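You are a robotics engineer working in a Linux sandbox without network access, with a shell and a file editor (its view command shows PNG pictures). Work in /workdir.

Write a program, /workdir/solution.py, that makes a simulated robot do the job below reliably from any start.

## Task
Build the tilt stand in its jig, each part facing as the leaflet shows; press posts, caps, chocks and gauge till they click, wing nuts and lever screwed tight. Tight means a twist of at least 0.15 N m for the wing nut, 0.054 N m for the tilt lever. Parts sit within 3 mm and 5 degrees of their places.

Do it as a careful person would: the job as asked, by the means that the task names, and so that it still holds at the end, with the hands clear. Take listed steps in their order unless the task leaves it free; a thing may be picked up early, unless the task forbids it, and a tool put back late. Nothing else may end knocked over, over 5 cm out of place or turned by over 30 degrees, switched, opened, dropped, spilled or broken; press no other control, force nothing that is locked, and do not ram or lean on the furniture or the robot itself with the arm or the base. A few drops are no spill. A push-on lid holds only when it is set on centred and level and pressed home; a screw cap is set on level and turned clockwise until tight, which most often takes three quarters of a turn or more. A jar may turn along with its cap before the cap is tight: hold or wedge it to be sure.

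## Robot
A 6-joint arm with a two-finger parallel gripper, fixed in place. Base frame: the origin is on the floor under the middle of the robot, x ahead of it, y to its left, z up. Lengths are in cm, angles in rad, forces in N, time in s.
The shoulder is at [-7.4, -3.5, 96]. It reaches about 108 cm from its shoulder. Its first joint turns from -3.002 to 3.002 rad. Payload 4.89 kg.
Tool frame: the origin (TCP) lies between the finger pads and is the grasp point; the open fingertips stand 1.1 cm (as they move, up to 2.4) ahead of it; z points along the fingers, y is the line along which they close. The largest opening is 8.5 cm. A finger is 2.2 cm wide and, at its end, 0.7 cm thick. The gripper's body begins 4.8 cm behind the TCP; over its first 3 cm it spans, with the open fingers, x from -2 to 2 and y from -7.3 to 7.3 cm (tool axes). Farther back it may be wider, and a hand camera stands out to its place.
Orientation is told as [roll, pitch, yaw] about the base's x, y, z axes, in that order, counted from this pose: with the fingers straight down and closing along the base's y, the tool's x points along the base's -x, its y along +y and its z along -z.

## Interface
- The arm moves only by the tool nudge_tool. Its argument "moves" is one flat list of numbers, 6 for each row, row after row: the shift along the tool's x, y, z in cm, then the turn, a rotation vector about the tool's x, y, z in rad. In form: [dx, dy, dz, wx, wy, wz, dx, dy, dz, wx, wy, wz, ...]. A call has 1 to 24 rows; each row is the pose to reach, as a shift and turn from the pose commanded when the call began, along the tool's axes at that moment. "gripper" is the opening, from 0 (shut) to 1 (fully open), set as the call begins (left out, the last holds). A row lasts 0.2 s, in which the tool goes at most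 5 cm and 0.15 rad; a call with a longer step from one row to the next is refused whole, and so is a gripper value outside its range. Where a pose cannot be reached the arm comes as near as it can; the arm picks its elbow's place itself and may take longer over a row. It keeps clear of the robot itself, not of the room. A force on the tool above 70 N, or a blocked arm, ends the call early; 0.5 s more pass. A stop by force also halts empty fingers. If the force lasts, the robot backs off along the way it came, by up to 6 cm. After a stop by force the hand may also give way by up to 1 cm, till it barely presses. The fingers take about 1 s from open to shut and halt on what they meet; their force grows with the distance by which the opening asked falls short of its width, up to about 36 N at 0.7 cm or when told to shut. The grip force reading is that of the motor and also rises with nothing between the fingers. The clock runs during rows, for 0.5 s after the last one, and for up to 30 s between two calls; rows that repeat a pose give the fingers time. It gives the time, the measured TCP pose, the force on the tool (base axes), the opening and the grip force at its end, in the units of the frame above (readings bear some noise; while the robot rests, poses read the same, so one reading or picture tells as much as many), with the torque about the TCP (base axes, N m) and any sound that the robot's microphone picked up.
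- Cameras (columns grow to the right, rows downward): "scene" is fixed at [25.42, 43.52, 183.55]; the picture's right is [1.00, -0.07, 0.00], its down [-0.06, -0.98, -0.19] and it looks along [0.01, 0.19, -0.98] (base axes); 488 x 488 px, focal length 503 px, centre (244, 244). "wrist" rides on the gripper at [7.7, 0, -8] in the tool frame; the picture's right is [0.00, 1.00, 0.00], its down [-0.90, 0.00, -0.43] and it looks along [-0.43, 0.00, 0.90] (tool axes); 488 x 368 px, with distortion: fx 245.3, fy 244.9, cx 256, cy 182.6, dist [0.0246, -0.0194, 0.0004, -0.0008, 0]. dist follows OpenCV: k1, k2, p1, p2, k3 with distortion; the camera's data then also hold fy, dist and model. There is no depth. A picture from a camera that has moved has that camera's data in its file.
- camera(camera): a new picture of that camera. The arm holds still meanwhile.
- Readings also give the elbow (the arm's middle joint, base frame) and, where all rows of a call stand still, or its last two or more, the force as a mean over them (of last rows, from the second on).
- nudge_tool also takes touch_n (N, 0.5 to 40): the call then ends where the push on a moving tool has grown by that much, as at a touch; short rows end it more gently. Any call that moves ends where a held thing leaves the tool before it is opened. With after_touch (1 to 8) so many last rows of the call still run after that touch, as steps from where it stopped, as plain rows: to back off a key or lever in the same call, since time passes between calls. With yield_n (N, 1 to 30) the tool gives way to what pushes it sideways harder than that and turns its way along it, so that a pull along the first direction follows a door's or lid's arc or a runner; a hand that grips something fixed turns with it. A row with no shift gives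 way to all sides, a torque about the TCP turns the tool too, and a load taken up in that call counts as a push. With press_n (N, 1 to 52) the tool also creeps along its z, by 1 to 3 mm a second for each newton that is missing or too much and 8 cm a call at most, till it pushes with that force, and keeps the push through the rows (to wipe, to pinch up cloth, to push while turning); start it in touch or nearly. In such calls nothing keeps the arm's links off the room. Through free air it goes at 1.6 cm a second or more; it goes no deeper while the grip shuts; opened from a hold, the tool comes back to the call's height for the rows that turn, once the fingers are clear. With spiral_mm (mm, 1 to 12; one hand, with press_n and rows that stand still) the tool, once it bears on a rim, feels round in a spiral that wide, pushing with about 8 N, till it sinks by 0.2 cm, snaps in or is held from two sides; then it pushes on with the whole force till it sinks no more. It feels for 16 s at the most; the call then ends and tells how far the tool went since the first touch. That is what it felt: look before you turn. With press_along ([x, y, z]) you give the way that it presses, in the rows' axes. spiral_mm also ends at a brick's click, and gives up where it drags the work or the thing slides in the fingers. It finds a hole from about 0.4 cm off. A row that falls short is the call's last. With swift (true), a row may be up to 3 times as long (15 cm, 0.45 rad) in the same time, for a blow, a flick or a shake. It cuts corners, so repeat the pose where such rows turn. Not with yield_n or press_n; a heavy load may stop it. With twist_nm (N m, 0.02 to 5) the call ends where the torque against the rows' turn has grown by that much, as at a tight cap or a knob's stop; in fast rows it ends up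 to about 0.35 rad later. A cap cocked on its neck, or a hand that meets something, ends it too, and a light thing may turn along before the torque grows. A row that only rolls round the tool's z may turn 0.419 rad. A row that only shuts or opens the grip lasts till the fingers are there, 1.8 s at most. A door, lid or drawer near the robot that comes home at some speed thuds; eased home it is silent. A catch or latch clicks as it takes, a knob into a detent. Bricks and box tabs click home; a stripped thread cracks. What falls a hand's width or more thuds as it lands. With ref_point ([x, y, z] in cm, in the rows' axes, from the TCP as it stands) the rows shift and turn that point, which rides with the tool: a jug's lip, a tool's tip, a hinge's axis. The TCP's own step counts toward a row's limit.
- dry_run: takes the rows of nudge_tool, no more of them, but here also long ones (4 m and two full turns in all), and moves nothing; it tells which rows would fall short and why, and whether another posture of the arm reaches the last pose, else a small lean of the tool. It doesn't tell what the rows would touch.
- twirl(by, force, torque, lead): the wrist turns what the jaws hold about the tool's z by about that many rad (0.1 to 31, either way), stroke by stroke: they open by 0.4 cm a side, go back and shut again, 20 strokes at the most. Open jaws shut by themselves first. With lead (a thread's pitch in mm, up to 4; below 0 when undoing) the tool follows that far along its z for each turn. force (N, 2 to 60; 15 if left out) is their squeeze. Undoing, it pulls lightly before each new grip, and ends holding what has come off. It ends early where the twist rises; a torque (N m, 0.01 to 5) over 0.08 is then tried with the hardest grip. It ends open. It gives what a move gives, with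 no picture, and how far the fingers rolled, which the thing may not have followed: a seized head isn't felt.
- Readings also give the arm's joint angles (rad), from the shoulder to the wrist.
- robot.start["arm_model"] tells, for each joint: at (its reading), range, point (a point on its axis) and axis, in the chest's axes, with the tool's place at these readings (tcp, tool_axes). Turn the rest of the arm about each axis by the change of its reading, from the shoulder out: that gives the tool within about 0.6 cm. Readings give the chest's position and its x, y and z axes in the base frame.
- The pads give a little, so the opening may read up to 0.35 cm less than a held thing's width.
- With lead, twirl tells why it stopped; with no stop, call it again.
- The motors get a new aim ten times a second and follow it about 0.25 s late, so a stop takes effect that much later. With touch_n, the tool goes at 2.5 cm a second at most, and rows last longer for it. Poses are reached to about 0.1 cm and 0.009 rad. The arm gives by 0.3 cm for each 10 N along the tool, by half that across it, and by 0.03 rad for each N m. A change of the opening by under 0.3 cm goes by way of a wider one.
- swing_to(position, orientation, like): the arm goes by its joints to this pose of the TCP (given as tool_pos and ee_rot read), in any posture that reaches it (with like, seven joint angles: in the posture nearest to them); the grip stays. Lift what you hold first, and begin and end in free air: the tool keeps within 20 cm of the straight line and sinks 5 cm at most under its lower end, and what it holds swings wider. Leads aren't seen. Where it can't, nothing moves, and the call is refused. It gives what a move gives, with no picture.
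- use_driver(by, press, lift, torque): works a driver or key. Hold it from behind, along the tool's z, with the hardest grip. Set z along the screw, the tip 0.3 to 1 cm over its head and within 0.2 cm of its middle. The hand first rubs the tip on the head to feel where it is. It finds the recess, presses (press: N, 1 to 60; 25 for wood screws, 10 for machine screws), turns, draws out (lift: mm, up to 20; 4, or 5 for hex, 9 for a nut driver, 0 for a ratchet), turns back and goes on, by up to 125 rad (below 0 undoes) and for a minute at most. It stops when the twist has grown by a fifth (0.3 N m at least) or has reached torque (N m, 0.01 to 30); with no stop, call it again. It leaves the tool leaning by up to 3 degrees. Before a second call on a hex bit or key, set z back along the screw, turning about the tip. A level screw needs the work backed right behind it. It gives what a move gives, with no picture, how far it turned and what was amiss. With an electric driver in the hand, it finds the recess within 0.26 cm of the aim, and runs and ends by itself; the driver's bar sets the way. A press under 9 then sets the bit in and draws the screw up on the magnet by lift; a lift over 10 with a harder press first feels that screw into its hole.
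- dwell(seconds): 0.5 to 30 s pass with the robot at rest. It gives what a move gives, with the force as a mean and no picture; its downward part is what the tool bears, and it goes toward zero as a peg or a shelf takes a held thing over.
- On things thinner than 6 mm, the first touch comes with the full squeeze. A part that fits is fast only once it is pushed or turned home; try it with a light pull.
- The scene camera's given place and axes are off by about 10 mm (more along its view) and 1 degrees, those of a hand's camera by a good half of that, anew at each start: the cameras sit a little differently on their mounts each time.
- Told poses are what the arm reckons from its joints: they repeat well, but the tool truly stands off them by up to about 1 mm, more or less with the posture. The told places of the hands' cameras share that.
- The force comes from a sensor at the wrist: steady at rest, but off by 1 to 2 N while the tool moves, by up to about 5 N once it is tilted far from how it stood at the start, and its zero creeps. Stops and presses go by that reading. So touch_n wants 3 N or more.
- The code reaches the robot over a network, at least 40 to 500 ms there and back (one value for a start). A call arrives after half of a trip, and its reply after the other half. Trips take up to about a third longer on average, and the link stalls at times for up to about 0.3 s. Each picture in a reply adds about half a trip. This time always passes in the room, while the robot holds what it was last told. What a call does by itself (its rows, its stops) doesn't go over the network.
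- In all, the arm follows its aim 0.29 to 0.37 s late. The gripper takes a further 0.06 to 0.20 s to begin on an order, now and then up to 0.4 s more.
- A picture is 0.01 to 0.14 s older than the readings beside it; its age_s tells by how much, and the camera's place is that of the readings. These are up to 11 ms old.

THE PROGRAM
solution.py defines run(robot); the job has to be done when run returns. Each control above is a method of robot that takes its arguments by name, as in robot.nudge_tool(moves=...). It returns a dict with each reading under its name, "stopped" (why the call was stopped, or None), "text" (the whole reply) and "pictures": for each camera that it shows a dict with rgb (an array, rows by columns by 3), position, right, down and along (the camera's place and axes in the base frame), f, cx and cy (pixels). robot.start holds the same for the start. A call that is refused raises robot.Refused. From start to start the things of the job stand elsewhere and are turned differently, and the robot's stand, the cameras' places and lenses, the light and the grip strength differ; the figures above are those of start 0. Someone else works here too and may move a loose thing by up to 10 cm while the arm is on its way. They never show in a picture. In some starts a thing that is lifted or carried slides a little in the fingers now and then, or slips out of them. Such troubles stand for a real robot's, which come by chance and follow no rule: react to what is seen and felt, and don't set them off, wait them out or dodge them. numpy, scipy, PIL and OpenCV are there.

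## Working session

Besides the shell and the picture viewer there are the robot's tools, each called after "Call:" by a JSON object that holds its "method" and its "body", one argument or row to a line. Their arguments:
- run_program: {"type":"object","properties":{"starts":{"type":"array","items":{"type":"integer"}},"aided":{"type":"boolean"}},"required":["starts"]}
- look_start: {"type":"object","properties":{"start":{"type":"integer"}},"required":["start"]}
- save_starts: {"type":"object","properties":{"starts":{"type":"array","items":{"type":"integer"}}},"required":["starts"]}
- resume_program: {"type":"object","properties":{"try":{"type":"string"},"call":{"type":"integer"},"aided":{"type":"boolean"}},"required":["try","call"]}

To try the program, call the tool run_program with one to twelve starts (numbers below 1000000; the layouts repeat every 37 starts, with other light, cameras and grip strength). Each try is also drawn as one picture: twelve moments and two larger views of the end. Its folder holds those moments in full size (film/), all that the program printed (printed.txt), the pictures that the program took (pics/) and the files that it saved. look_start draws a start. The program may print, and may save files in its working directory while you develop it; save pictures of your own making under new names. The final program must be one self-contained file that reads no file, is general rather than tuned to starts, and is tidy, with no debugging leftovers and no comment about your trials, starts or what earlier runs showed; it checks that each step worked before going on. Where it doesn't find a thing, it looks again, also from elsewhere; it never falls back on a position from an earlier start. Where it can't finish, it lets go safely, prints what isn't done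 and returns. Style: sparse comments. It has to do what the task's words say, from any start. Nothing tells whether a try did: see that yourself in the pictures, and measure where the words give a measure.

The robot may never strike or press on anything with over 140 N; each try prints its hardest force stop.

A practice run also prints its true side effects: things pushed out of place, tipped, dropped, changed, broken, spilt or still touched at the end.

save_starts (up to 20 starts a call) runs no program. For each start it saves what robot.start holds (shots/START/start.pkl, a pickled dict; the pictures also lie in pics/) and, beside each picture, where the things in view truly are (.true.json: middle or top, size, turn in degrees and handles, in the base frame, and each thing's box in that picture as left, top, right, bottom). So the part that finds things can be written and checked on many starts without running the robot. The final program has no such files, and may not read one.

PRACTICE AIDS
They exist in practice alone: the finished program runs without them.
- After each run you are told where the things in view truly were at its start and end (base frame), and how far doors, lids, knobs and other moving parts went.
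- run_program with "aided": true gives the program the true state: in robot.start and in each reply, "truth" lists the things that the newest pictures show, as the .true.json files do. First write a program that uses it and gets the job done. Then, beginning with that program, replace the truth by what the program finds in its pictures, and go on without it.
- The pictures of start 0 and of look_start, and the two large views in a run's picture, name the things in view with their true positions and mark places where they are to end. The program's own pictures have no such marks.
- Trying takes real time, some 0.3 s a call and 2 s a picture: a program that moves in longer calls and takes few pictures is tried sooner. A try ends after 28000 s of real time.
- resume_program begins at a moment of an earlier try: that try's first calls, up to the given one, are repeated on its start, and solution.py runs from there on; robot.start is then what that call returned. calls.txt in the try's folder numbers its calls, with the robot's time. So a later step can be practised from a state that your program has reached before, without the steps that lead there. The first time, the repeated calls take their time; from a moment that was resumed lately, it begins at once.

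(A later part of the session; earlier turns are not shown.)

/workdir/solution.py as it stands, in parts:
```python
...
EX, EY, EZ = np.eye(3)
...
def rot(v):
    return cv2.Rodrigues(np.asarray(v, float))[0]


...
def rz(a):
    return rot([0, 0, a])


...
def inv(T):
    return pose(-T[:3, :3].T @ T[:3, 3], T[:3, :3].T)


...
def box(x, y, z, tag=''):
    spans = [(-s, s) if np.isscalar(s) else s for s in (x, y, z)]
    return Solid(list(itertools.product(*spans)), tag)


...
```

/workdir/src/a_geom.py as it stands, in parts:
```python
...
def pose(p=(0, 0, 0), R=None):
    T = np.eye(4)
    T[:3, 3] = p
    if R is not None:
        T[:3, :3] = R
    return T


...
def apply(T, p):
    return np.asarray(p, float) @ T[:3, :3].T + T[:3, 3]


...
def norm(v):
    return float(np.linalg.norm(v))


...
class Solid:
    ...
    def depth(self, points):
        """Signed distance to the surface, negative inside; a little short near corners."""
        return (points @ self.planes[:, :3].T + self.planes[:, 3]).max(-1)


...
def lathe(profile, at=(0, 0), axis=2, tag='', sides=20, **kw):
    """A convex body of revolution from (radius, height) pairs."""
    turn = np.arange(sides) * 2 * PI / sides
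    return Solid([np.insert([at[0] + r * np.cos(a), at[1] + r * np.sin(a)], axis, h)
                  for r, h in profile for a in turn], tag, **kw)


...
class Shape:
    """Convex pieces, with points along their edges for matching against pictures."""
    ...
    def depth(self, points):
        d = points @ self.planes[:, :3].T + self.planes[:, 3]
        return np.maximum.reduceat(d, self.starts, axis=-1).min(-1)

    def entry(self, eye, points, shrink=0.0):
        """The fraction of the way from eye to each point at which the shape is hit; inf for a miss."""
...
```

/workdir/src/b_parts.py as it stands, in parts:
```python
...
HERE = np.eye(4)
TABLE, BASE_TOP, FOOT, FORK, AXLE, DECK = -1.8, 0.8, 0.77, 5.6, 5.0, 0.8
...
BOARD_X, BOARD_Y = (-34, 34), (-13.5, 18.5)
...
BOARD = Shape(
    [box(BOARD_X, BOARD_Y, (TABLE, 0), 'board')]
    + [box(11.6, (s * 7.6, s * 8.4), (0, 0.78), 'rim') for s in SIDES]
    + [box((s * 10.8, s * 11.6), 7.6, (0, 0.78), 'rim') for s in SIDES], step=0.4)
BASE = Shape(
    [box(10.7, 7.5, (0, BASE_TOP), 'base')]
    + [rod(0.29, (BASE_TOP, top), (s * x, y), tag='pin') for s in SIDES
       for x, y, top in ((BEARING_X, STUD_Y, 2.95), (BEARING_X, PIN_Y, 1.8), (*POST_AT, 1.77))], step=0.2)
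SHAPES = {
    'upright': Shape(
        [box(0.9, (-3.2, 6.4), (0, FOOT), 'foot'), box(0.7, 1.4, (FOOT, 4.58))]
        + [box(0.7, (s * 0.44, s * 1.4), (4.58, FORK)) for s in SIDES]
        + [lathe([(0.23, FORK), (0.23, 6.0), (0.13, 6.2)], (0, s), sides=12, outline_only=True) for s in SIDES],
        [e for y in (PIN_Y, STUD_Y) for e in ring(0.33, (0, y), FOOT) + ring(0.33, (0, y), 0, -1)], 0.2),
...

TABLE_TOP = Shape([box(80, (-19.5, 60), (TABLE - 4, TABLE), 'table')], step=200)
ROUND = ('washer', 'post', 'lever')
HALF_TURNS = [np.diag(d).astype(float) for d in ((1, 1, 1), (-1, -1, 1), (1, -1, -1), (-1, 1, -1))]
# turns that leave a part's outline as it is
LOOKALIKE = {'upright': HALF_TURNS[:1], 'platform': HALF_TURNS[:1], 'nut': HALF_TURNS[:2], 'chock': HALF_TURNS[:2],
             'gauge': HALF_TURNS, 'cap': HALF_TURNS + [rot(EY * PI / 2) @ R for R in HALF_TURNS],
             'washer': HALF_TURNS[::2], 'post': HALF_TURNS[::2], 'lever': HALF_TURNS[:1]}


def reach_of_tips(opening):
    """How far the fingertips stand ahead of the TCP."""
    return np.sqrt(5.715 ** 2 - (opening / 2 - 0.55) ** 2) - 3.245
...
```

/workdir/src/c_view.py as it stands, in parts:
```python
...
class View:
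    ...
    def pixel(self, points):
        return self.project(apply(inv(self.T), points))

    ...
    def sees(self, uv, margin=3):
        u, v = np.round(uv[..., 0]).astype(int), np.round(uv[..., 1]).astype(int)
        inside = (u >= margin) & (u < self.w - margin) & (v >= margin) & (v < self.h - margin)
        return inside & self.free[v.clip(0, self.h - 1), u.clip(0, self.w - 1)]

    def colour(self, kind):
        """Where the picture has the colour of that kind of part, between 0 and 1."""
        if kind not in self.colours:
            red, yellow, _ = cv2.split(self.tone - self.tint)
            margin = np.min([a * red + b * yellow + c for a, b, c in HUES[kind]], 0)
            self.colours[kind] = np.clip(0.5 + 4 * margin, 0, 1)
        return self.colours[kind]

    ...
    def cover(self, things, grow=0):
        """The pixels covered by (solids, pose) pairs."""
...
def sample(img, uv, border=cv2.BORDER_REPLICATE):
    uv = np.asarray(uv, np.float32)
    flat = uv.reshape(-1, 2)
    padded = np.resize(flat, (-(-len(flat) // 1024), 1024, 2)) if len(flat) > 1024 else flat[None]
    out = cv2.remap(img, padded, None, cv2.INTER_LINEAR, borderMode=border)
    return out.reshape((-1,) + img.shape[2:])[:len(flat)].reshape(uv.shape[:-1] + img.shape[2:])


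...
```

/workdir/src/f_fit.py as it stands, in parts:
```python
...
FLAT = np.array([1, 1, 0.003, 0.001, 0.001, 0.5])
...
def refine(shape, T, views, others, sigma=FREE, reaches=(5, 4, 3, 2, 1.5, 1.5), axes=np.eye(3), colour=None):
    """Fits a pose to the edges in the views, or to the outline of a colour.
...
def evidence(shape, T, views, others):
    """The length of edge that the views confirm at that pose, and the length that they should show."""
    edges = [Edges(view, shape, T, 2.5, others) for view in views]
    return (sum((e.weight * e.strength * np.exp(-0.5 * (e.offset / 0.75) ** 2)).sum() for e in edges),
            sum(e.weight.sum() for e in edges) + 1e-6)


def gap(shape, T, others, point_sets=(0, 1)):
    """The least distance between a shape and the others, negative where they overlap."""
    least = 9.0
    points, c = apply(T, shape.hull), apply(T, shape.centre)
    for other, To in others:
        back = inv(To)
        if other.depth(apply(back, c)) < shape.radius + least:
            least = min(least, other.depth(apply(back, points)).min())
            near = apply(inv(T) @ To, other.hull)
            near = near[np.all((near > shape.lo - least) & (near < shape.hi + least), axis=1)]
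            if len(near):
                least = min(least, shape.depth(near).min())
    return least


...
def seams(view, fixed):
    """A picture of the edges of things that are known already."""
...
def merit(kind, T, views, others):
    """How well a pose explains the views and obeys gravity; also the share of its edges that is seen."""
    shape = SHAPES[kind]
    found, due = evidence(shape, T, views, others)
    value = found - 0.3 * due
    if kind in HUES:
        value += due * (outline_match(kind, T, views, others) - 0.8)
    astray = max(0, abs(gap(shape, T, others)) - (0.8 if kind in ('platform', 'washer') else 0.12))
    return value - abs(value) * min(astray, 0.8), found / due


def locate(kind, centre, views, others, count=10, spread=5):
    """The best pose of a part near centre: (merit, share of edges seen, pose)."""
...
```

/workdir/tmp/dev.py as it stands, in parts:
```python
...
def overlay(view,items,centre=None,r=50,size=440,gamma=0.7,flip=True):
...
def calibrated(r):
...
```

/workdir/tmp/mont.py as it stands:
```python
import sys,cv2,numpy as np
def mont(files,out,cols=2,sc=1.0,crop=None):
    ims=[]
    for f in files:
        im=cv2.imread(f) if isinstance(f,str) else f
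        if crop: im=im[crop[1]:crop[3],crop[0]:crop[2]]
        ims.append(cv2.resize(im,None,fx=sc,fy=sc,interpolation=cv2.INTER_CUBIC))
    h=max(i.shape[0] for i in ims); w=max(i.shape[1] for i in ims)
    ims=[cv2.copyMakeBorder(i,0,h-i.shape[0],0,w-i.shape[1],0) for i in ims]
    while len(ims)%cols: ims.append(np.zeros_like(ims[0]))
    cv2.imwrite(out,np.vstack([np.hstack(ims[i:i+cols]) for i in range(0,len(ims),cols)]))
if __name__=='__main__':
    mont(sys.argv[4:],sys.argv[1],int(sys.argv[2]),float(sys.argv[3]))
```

View /workdir/tmp/a.png

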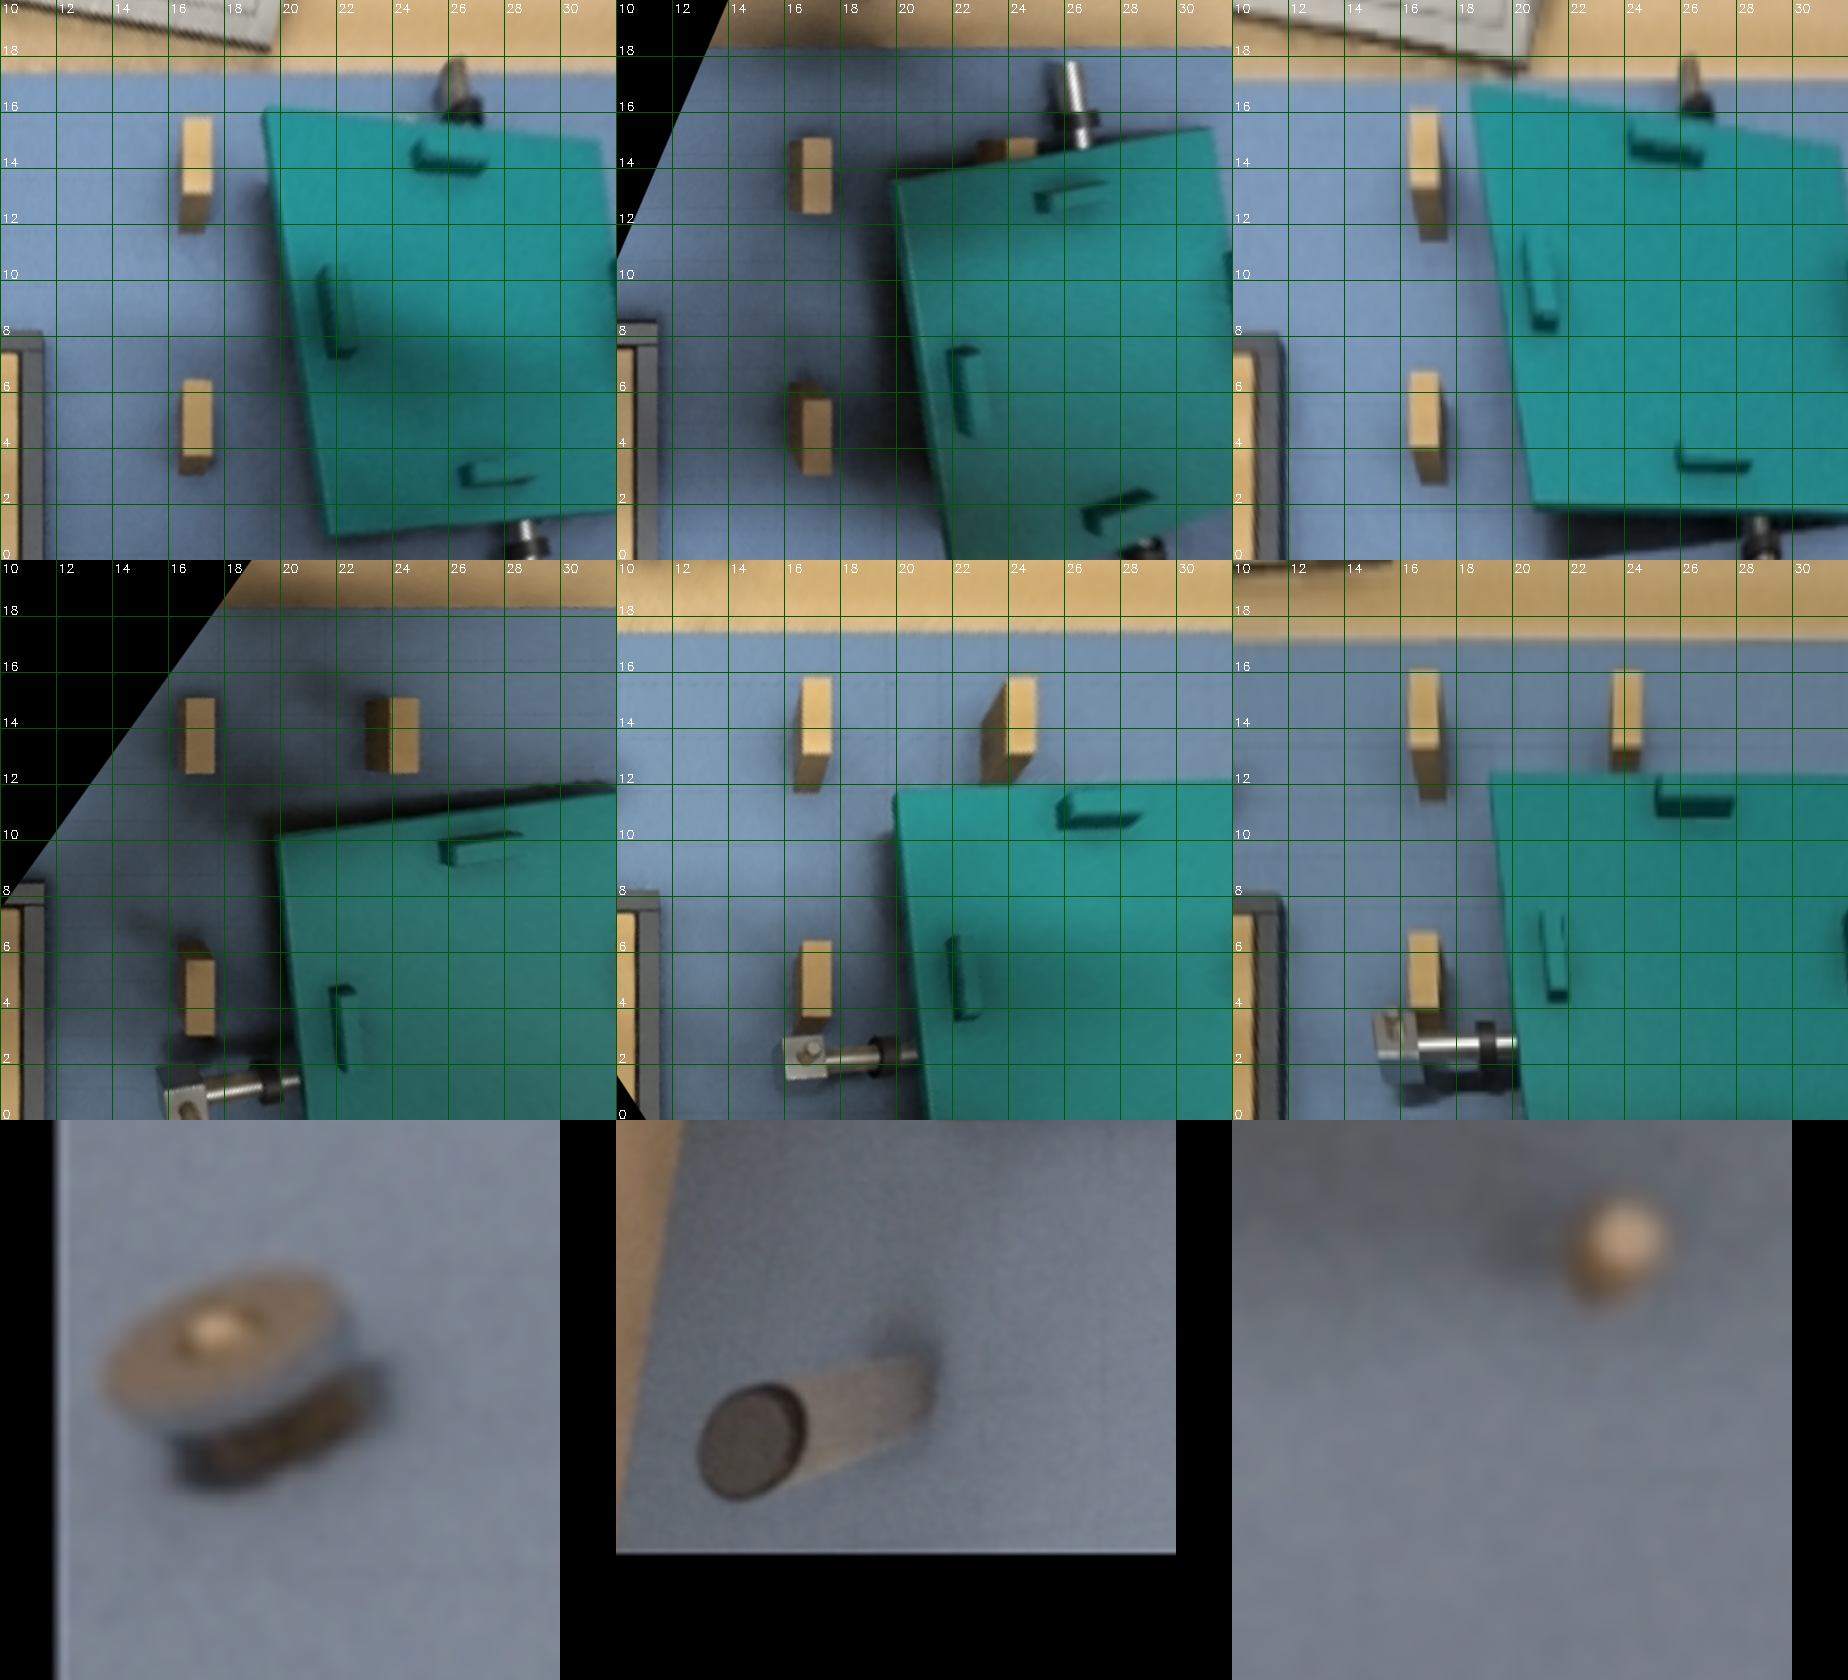

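```bash
cd /workdir && python3 - <<'E'
s=open('src/b_parts.py').read()
s=s.replace("""TABLE_TOP = Shape([box(80, (-19.5, 60), (TABLE - 4, TABLE), 'table')], step=200)
""","""TABLE_TOP = Shape([box(80, (-19.5, 60), (TABLE - 4, TABLE), 'table')], step=200)
LEAFLET = Shape([box(21, (0, 30), (-0.5, 0), 'leaflet')], step=1.0)
LEAFLET_LEAN = 1.0
# where the jig offers parts on pegs
HOMES = {'washer': [(-25.8, -10, 0.9), (-25.8, -3.8, 0.9)], 'post': [(16, -9, 0), (21, -9, 0)], 'lever': [(27, -9, 0)]}
HOLDERS = Shape(
    [box((x - 0.5, x + 0.5), (y - 1.35, y + 1.35), (0, 1.8)) for x in (17, 24) for y in (4.5, 13.7)]
    + [lathe([(0.62, 0), (0.62, z)], (x, y), sides=8, outline_only=True) for x, y, z in HOMES['washer']]
    + [lathe([(0.25, 0), (0.25, 1.2)], (x, y), sides=6, outline_only=True) for at in HOMES.values() for x, y, _ in at], step=0.4)
KIT = ['platform', 'upright', 'upright', 'gauge', 'chock', 'chock', 'washer', 'washer', 'post', 'post', 'lever', 'cap', 'cap', 'nut', 'nut']
""")
open('src/b_parts.py','w').write(s)
s=open('src/f_fit.py').read()
s=s.replace("(0.8 if kind in ('platform', 'washer') else 0.12)","0.12")
s=s.replace("""    return value - abs(value) * min(astray, 0.8), found / due""","""    return value - abs(value) * min(astray, 0.8), found / due""")
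s=s.replace("""    astray = max(0, abs(gap(shape, T, others)) - 0.12)""","""    clear = gap(shape, T, others)
    astray = max(0, clear - 0.12, -clear - (0.6 if kind in ROUND else 0.12))""")
s=s.replace("def gap(shape, T, others, point_sets=(0, 1)):","def gap(shape, T, others):")
open('src/f_fit.py','w').write(s)
E
cat > src/g_bench.py <<'E'


# ---------------------------------------------------------------- what lies where

class Part:
    def __init__(self, kind):
        self.kind, self.shape = kind, SHAPES[kind]
        self.T = None
        self.fitted = False

    @property
    def centre(self):
        return apply(self.T, self.shape.centre)


def ground(x, y):
    board = (abs(x) < BOARD_X[1]) & (y > BOARD_Y[0]) & (y < BOARD_Y[1])
    return np.where((abs(x) < 11.6) & (abs(y) < 8.4), BASE_TOP, np.where(board, 0.0, TABLE))


def oddness(view):
    """How much each pixel stands out from its surroundings, between 0 and 1."""
    red, yellow, light = cv2.split(view.tone - view.tint)
    total = 0
    for layer, scale in ((red + yellow, 0.13), (light, 0.33)):
        levels = np.clip(128 + 50 * layer, 0, 255).astype(np.uint8)
        total = total + ((levels - cv2.medianBlur(levels, 41).astype(np.float32)) / (50 * scale)) ** 2
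    return total / (1 + total)


class Bench:
    """The jig, the leaflet and the parts, as last seen."""

    CELL = 0.25

    def __init__(self):
        self.base = HERE
        self.leaflet = pose((0, 24, TABLE), rot(EX * LEAFLET_LEAN))
        self.parts = [Part(kind) for kind in KIT]
        self.suspects = []
        x, y = np.meshgrid(np.arange(-52, 52, self.CELL), np.arange(-18.5, 32, self.CELL))
        self.floor = np.stack([x, y, ground(x, y)], -1)

    def things(self, *without):
        return ([(TABLE_TOP, HERE), (BOARD, HERE), (BASE, self.base), (HOLDERS, HERE), (LEAFLET, self.leaflet)]
                + [(p.shape, p.T) for p in self.parts if p.T is not None and p not in without])

    def missing(self):
        return [p for p in self.parts if p.T is None]

    def find_leaflet(self, views):
        across = np.arange(-20, 21, 2.0)
        sheet = np.array([(x, y, 0) for x in across for y in (0.5, 2, 4, 7)] + [(x, y, 0) for x in (-20.5, 20.5) for y in range(1, 14)])
        beside = np.array([(x, -1.2, 0) for x in across] + [(x, y, 0) for x in (-22, 22) for y in range(1, 14)])
        shifts = np.stack(np.meshgrid(np.arange(-14, 14.1), np.arange(18, 34, 0.7), [TABLE]), -1).reshape(-1, 1, 3)
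        whites = []
        for view in views:
            red, yellow, light = cv2.split(view.tone - view.tint)
            whites.append(cv2.GaussianBlur(((abs(red + yellow - 0.48) < 0.2) & (light > -0.2) & view.free).astype(np.float32), (0, 0), 2))
        best = (-np.inf, None)
        for yaw in np.arange(-0.28, 0.29, 0.04):
            R = rz(yaw) @ rot(EX * LEAFLET_LEAN)
            score = sum(sign * sample(white, view.pixel(points @ R.T + shifts), cv2.BORDER_CONSTANT).mean(1)
                        for view, white in zip(views, whites) for sign, points in ((1, sheet), (-1, beside)))
            if score.max() > best[0]:
                best = (score.max(), pose(shifts[score.argmax(), 0], R))
        self.leaflet = best[1]

    def votes(self, views, layers, height, blur):
        """A map of the bench: how far the views agree that something of the layer stands there."""
        total, count = 0, 0
        for view, layer in zip(views, layers):
            known = [([s for s in shape.solids if s.tag not in ('table', 'board', 'base')], T) for shape, T in self.things()]
            usable = (view.free & ~view.cover(known, 2)).astype(np.float32)
            uv = view.pixel(self.floor + EZ * height)
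            total, count = total + sample(layer * usable, uv, cv2.BORDER_CONSTANT), count + sample(usable, uv, cv2.BORDER_CONSTANT)
        return cv2.GaussianBlur(total / (count + 0.6), (0, 0), blur / self.CELL)

    def peaks(self, votes, least, apart):
        rows, cols = np.nonzero((votes == ndimage.maximum_filter(votes, int(2 * apart / self.CELL) + 1)) & (votes > least))
        order = np.argsort(-votes[rows, cols])
        return self.floor[rows[order], cols[order]]

    def viewing(self, views, point, most=4):
        """The nearest views that show a point."""
        def shows(view):
            uv = view.pixel(point + np.vstack([np.eye(3), -np.eye(3)]))
            return view.sees(uv, 6).sum() >= 5 and not any(
                shape.entry(apply(inv(T), view.eye), apply(inv(T), point[None] + EZ))[0] < 1 for shape, T in self.things()[:5])
        return sorted(filter(shows, views), key=lambda v: norm(v.eye - point))[:most]

    def identify(self, spot, kinds, views, count=6):
        """The kind of part that fits best at a spot on the bench: (merit, share of edges seen, pose, kind)."""
        results = [(-np.inf, 0, None, None)]
        for kind in kinds:
            tall = SHAPES[kind].radius > 2.5
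            centre = spot + EZ * (2.0 if tall else 0.9)
            near = self.viewing(views, centre)
            if len(near) > 1:
                results.append((*locate(kind, centre, near, self.things(), count, 8 if tall else 6), kind))
        return max(results, key=lambda r: r[0])

    def claim(self, kind, T):
        next(p for p in self.missing() if p.kind == kind).T = T

    def search(self, views):
        """Looks in the views for every part whose place is not known."""
        for kind in [p.kind for p in self.missing() if p.kind in HUES]:
            size = SHAPES[kind].radius
            votes = self.votes(views, [v.colour(kind) for v in views], 2.2 if kind == 'platform' else 0.8, size / 4)
            for spot in self.peaks(votes, 0.12, size)[:4]:
                value, share, T, _ = self.identify(spot, [kind], views)
                if share > 0.4 and value > 0:
                    self.claim(kind, T)
                    break
        for kind, homes in HOMES.items():
            for home in homes:
                shape = SHAPES[kind]
                near = self.viewing(views, home + shape.centre)
                if any(p.kind == kind for p in self.missing()) and not any(norm(T[:3, 3] - home) < 1 for _, T in self.things()):
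                    T = refine(shape, pose(home), near, (), FLAT * (0.1, 0.1, 10, 1, 1, 0.01), (2, 2, 1.5))
                    if np.divide(*evidence(shape, T, near, self.things())) > 0.5:
                        self.claim(kind, T)
        self.suspects = []
        if not self.missing():
            return
        layers = [oddness(v) * (1 - 0.8 * seams(v, [(BOARD, HERE)])) for v in views]
        for spot in self.peaks(self.votes(views, layers, 0.6, 0.6), 0.2, 1.8)[:16]:
            kinds = {p.kind for p in self.missing()}
            if not kinds or any(p.shape.depth(apply(inv(p.T), spot + EZ * 0.6)) < 0.9 for p in self.parts if p.T is not None):
                continue
            value, share, T, kind = self.identify(spot, sorted(kinds - set(HUES)), views)
            LOGS.append((spot, kind, round(value), round(share, 2)))
            if share > 0.55 and value > 8:
                self.claim(kind, T)
            else:
                self.suspects.append(spot)
LOGS=[]
E
cat >> tmp/dev.py <<'E'
def truth_list(L,J):
    seen={}
    for _,o in L:
        for t in o.get('truth',[]):
            c=apply(inv(J),t['centre']); n=t['name'].split()[-1]
            if n in SHAPES and not any(k==n and norm(c-d)<1 for k,d,_ in seen.values()): seen[len(seen)]=(n,c,t['tilt'])
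    return list(seen.values())
def compare(b,tr):
    out=[]
    for n,c,tl in tr:
        P=[p for p in b.parts if p.kind==n and p.T is not None and norm(p.centre-c)<2]
        if not P: out.append(f"MISS {n}{c.round(1)}t{tl} sus{min([norm((s-c)[:2]) for s in b.suspects]+[99]):.1f}"); continue
        p=P[0]; t=min((abs(np.degrees(np.arccos(np.clip((p.T[:3,:3]@R)[2,2],-1,1)))-tl) for R in LOOKALIKE[n]))
        if norm(p.centre-c)>0.3 or t>6: out.append(f"{n} d{norm(p.centre-c):.2f} dt{t:.0f}")
    out+=[f"FALSE {p.kind}{p.centre.round(1)}" for p in b.parts if p.T is not None and not any(n==p.kind and norm(p.centre-c)<2 for n,c,_ in tr)]
    return out
E
cat > tmp/t.py <<'E'
exec(open('/workdir/tmp/dev.py').read())
ims=[]
for r in ('0','10','15','16','33','34'):
    J,lens,V,C,L=calibrated('011_start'+r); W=[v for v in V if v.tag=='survey']
    b=Bench(); t0=time.time(); b.find_leaflet(W); t1=time.time(); LOGS.clear()
    b.search(W); print(r,b.leaflet[:3,3],round(t1-t0,1),round(time.time()-t1,1),compare(b,truth_list(L,J)),[(s[:2].tolist(),k,v,float(h)) for s,k,v,h in LOGS])
    for p in b.parts:
        if p.kind in('nut','cap','lever'): p.T=None
    vo=b.votes(W,[oddness(v)*(1-0.8*seams(v,[(BOARD,HERE)])) for v in W],0.6,0.6)
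    ims+=[cv2.resize(cv2.cvtColor((vo[::-1]*400).clip(0,255).astype(np.uint8),8),(760,368)),overlay(W[0],[(LEAFLET,b.leaflet),(HOLDERS,HERE)],size=488)]
mont([np.hstack([ims[i][:367],ims[i+1][:367]]) for i in range(0,12,2)],'tmp/a.png',2,0.8)
E
python3 tmp/t.py | grep -v slack
```

```text
Traceback (most recent call last):
  File "/workdir/tmp/t.py", line 6, in <module>
    b.search(W); print(r,b.leaflet[:3,3],round(t1-t0,1),round(time.time()-t1,1),compare(b,truth_list(L,J)),[(s[:2].tolist(),k,v,float(h)) for s,k,v,h in LOGS])
    ~~~~~~~~^^^
  File "/workdir/src/g_bench.py", line 133, in search
    LOGS.append((spot, kind, round(value), round(share, 2)))
                             ~~~~~^^^^^^^
OverflowError: cannot convert float infinity to integer
```

View /workdir/tmp/a.png

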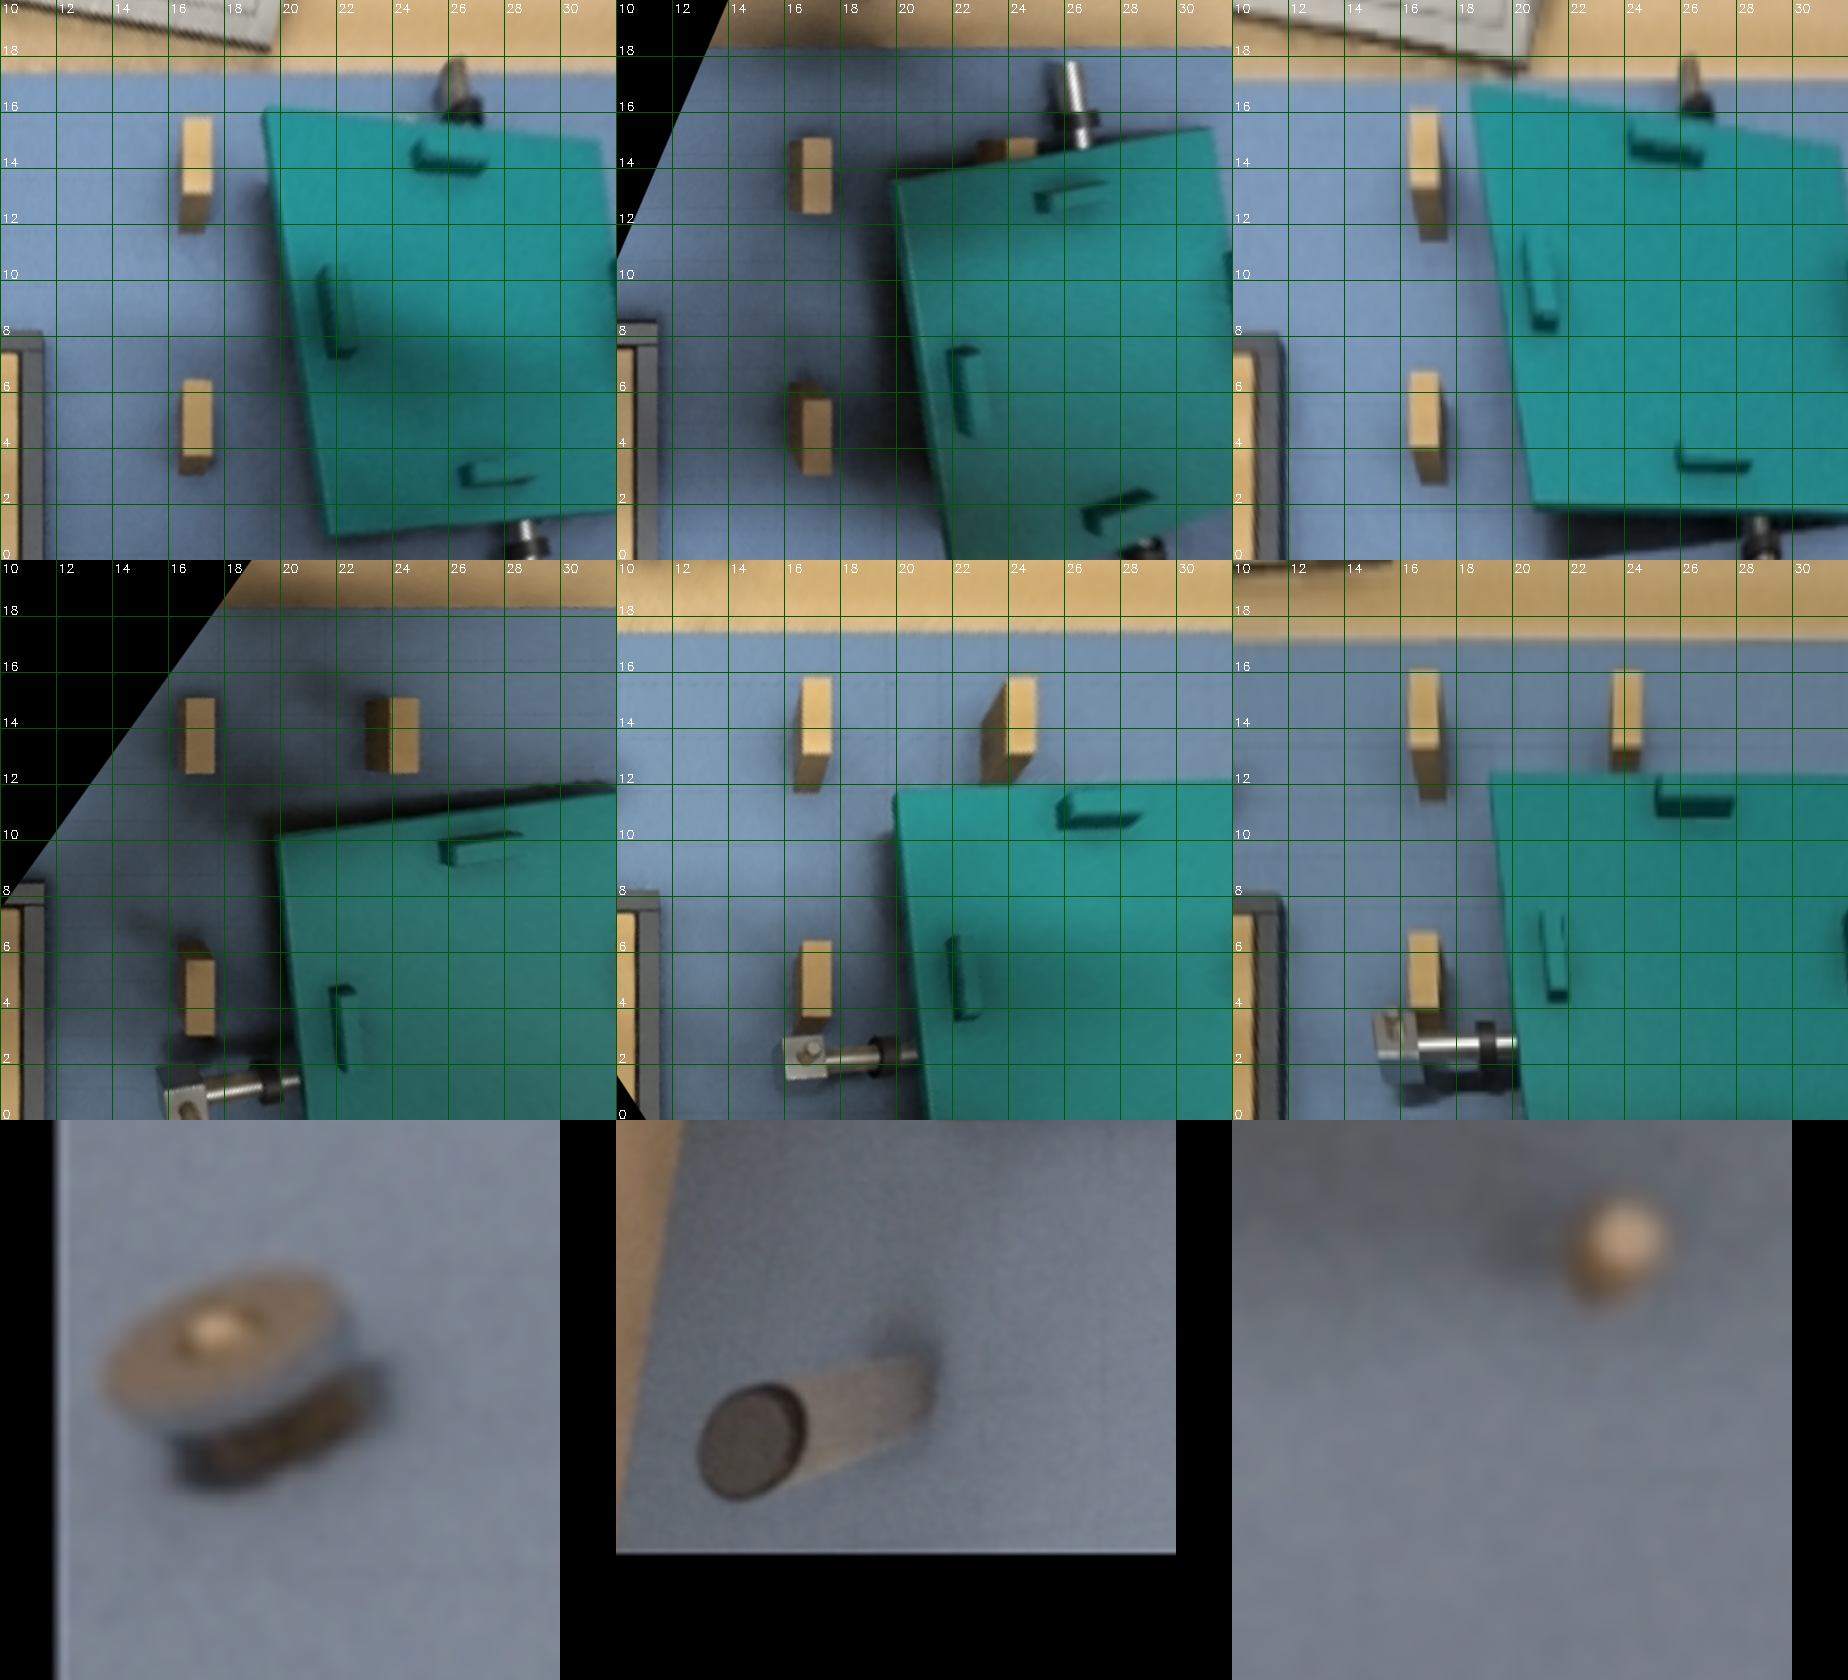

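```bash
cd /workdir && sed -i 's/kind, round(value), round(share, 2)/kind, round(max(value, -99)), round(share, 2)/' src/g_bench.py && python3 tmp/t.py | grep -v slack
```

```text
0 [-3.  24.3 -1.8] 0.4 10.4 ['MISS upright[-38.1   4.1   2.2]t13 sus1.8', 'MISS cap[-38.9  -4.2  -1.1]t0 sus0.4', 'FALSE cap[19.9  3.2  0.3]'] [([-36.5, 3.25], 'cap', 24, 0.49), ([-20.5, 1.0], 'cap', 73, 0.72), ([40.0, -0.5], 'lever', 33, 0.58), ([-39.0, -3.75], None, -99, 0.0), ([-42.0, 6.0], None, -99, 0.0), ([14.25, 8.0], 'cap', 7, 0.46), ([-12.5, 13.25], 'nut', 98, 0.74), ([-12.75, -15.25], 'nut', 90, 0.62), ([-29.0, -18.5], 'cap', 9, 0.43), ([8.25, 21.75], 'cap', 23, 0.5), ([14.0, 3.5], 'cap', 14, 0.47), ([20.75, 2.5], 'cap', 11, 0.73), ([-26.0, -18.5], None, -99, 0.0), ([-32.75, -12.75], None, -99, 0.0), ([16.0, 21.5], None, -99, 0.0), ([32.5, 16.5], None, -99, 0.0)]
10 [ 0.  25.  -1.8] 0.5 13.1 ['MISS nut[-31.2 -14.2  -0.9]t0 sus5.5', 'MISS cap[-28.4  11.2   0.7]t0 sus0.4', 'MISS chock[-38.   -7.8  -1. ]t180 sus14.8', 'FALSE cap[-37.9  -7.8  -0.6]'] [([1.0, 13.25], 'cap', 86, 0.84), ([-37.75, -7.5], 'cap', 33, 0.74), ([22.25, 9.25], 'lever', 3, 0.32), ([-28.75, 11.5], 'nut', 16, 0.45), ([25.0, 1.75], 'lever', 14, 0.41), ([-24.25, -18.5], 'nut', 2, 0.33), ([-27.75, -18.5], 'lever', 3, 0.33), ([-18.25, 10.0], 'nut', 101, 0.83), ([47.25, -18.5], None, -99, 0.0), ([9.0, 21.0], 'lever', 26, 0.47), ([30.5, -14.75], 'lever', 70, 0.84), ([23.0, 16.5], 'nut', 2, 0.49), ([-4.75, -12.5], 'nut', 26, 0.44), ([-32.25, 18.75], 'nut', 3, 0.65), ([22.25, 21.5], None, -99, 0.0), ([-14.75, -16.5], 'nut', -15, 0.25)]
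15 [ 1.  22.9 -1.8] 0.4 11.9 ['MISS upright[-39.9  -2.4  -1.1]t92 sus2.6', 'MISS nut[-36.8 -12.1  -1.2]t90 sus5.9', 'MISS nut[-29.6  15.8   0.8]t0 sus0.1', 'MISS lever[31.5 -5.   3.3]t0 sus13.7'] [([-27.5, 9.75], 'cap', 100, 0.86), ([-37.0, 0.5], 'nut', 21, 0.53), ([-24.5, 22.0], 'cap', 34, 0.86), ([14.5, 7.5], 'lever', 10, 0.37), ([-29.75, 15.75], None, -99, 0.0), ([-23.5, -18.5], 'nut', 3, 0.38), ([14.0, 3.5], 'lever', 10, 0.4), ([20.0, 2.5], 'lever', 19, 0.48), ([-4.5, 20.5], 'lever', 24, 0.49), ([15.75, 21.5], 'lever', 15, 0.48), ([-28.0, -18.25], 'nut', 1, 0.34), ([-2.25, 17.25], 'lever', 13, 0.42), ([-9.5, -13.0], 'lever', 10, 0.42), ([-37.75, -6.25], None, -99, 0.0), ([32.25, 15.75], 'lever', 4, 0.39), ([-41.75, -4.25], None, -99, 0.0)]
16 [-5.  22.9 -1.8] 0.4 11.1 ['MISS upright[-38.8 -10.2   2.1]t11 sus2.6'] [([-6.5, 15.5], 'cap', 93, 0.87), ([-19.5, 3.75], 'cap', 93, 0.82), ([21.75, -0.25], 'nut', 11, 0.44), ([20.75, 8.5], 'nut', 7, 0.37), ([-36.25, -10.75], 'nut', 17, 0.51), ([-6.75, 11.25], 'nut', 115, 0.81), ([-5.5, 20.25], 'lever', 36, 0.51), ([-28.5, -18.5], 'nut', 7, 0.38), ([-42.0, -9.75], None, -99, 0.0), ([7.5, 21.75], 'lever', 30, 0.52), ([8.25, 12.0], 'lever', 59, 0.79), ([-41.5, -12.25], None, -99, 0.0), ([-13.75, 20.5], 'nut', 15, 0.42), ([-35.5, 12.25], 'nut', 90, 0.82), ([-32.75, -12.75], None, -99, 0.0), ([34.0, 18.75], None, -99, 0.0)]
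33 [10.  24.3 -1.8] 0.4 12.1 ['MISS upright[-30.   15.7   3.1]t0 sus5.6', 'MISS nut[-16.1 -13.3   0.9]t0 sus8.9', 'MISS cap[-14.3  -2.4   0.7]t0 sus0.4', 'MISS gauge[-37.9 -11.2  -0.8]t90 sus1.2', 'FALSE cap[-32.2  13.4   0.7]', 'FALSE nut[16.4 23.1 -0.7]'] [([-31.5, 14.25], 'cap', 48, 0.56), ([1.5, 11.25], 'cap', 86, 0.8), ([-14.25, -2.0], 'nut', 36, 0.44), ([14.25, 8.25], 'lever', 16, 0.38), ([-23.25, -18.5], 'lever', 13, 0.39), ([26.0, 21.75], 'lever', 7, 0.59), ([-36.75, -11.5], 'nut', 17, 0.49), ([-28.0, -18.5], 'lever', 15, 0.44), ([-27.75, 20.75], None, -99, 0.0), ([15.5, 22.75], 'nut', 15, 0.57), ([20.25, 2.5], 'lever', 9, 0.38), ([0.0, 20.5], 'lever', 32, 0.46), ([14.25, 3.0], 'lever', 25, 0.42), ([10.0, -11.25], 'lever', 133, 0.74), ([-20.75, -12.5], 'nut', 112, 0.79), ([8.0, 21.75], None, -99, 0.0)]
34 [-12.   22.9  -1.8] 0.4 13.0 ['MISS nut[-14.8 -14.8  -0.8]t44 sus0.3'] [([-35.75, -15.0], 'cap', 48, 0.89), ([-35.75, -2.75], 'cap', 72, 0.88), ([1.5, -10.5], 'nut', 123, 0.76), ([-24.5, -18.5], 'nut', 2, 0.37), ([14.5, 8.0], 'lever', 6, 0.37), ([14.0, 3.75], 'nut', 9, 0.38), ([-0.75, 17.0], 'nut', 14, 0.49), ([-28.5, -18.5], 'nut', 10, 0.43), ([20.0, 2.5], 'lever', 6, 0.36), ([-22.25, 20.5], 'lever', 13, 0.45), ([32.5, 14.25], 'lever', 2, 0.34), ([-31.5, 16.5], 'nut', 4, 0.47), ([36.0, -9.0], 'lever', 65, 0.77), ([-15.0, -15.0], 'nut', 45, 0.47), ([-32.75, -12.5], 'nut', 8, 0.39), ([-40.5, -18.5], None, -99, 0.0)]
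```

```bash
cd /workdir && ls src && wc -l src/[a-w]_*.py
```

```text
a_geom.py
b_parts.py
c_view.py
d_arm.py
e_jig.py
f_fit.py
g_bench.py
m1.txt
m_common.txt
x1.py
x2.py
x_dev.py
xlib.py
y_data.py
y_exp.py
  203 src/a_geom.py
  101 src/b_parts.py
  142 src/c_view.py
  114 src/d_arm.py
   75 src/e_jig.py
  218 src/f_fit.py
  138 src/g_bench.py
  991 total
```

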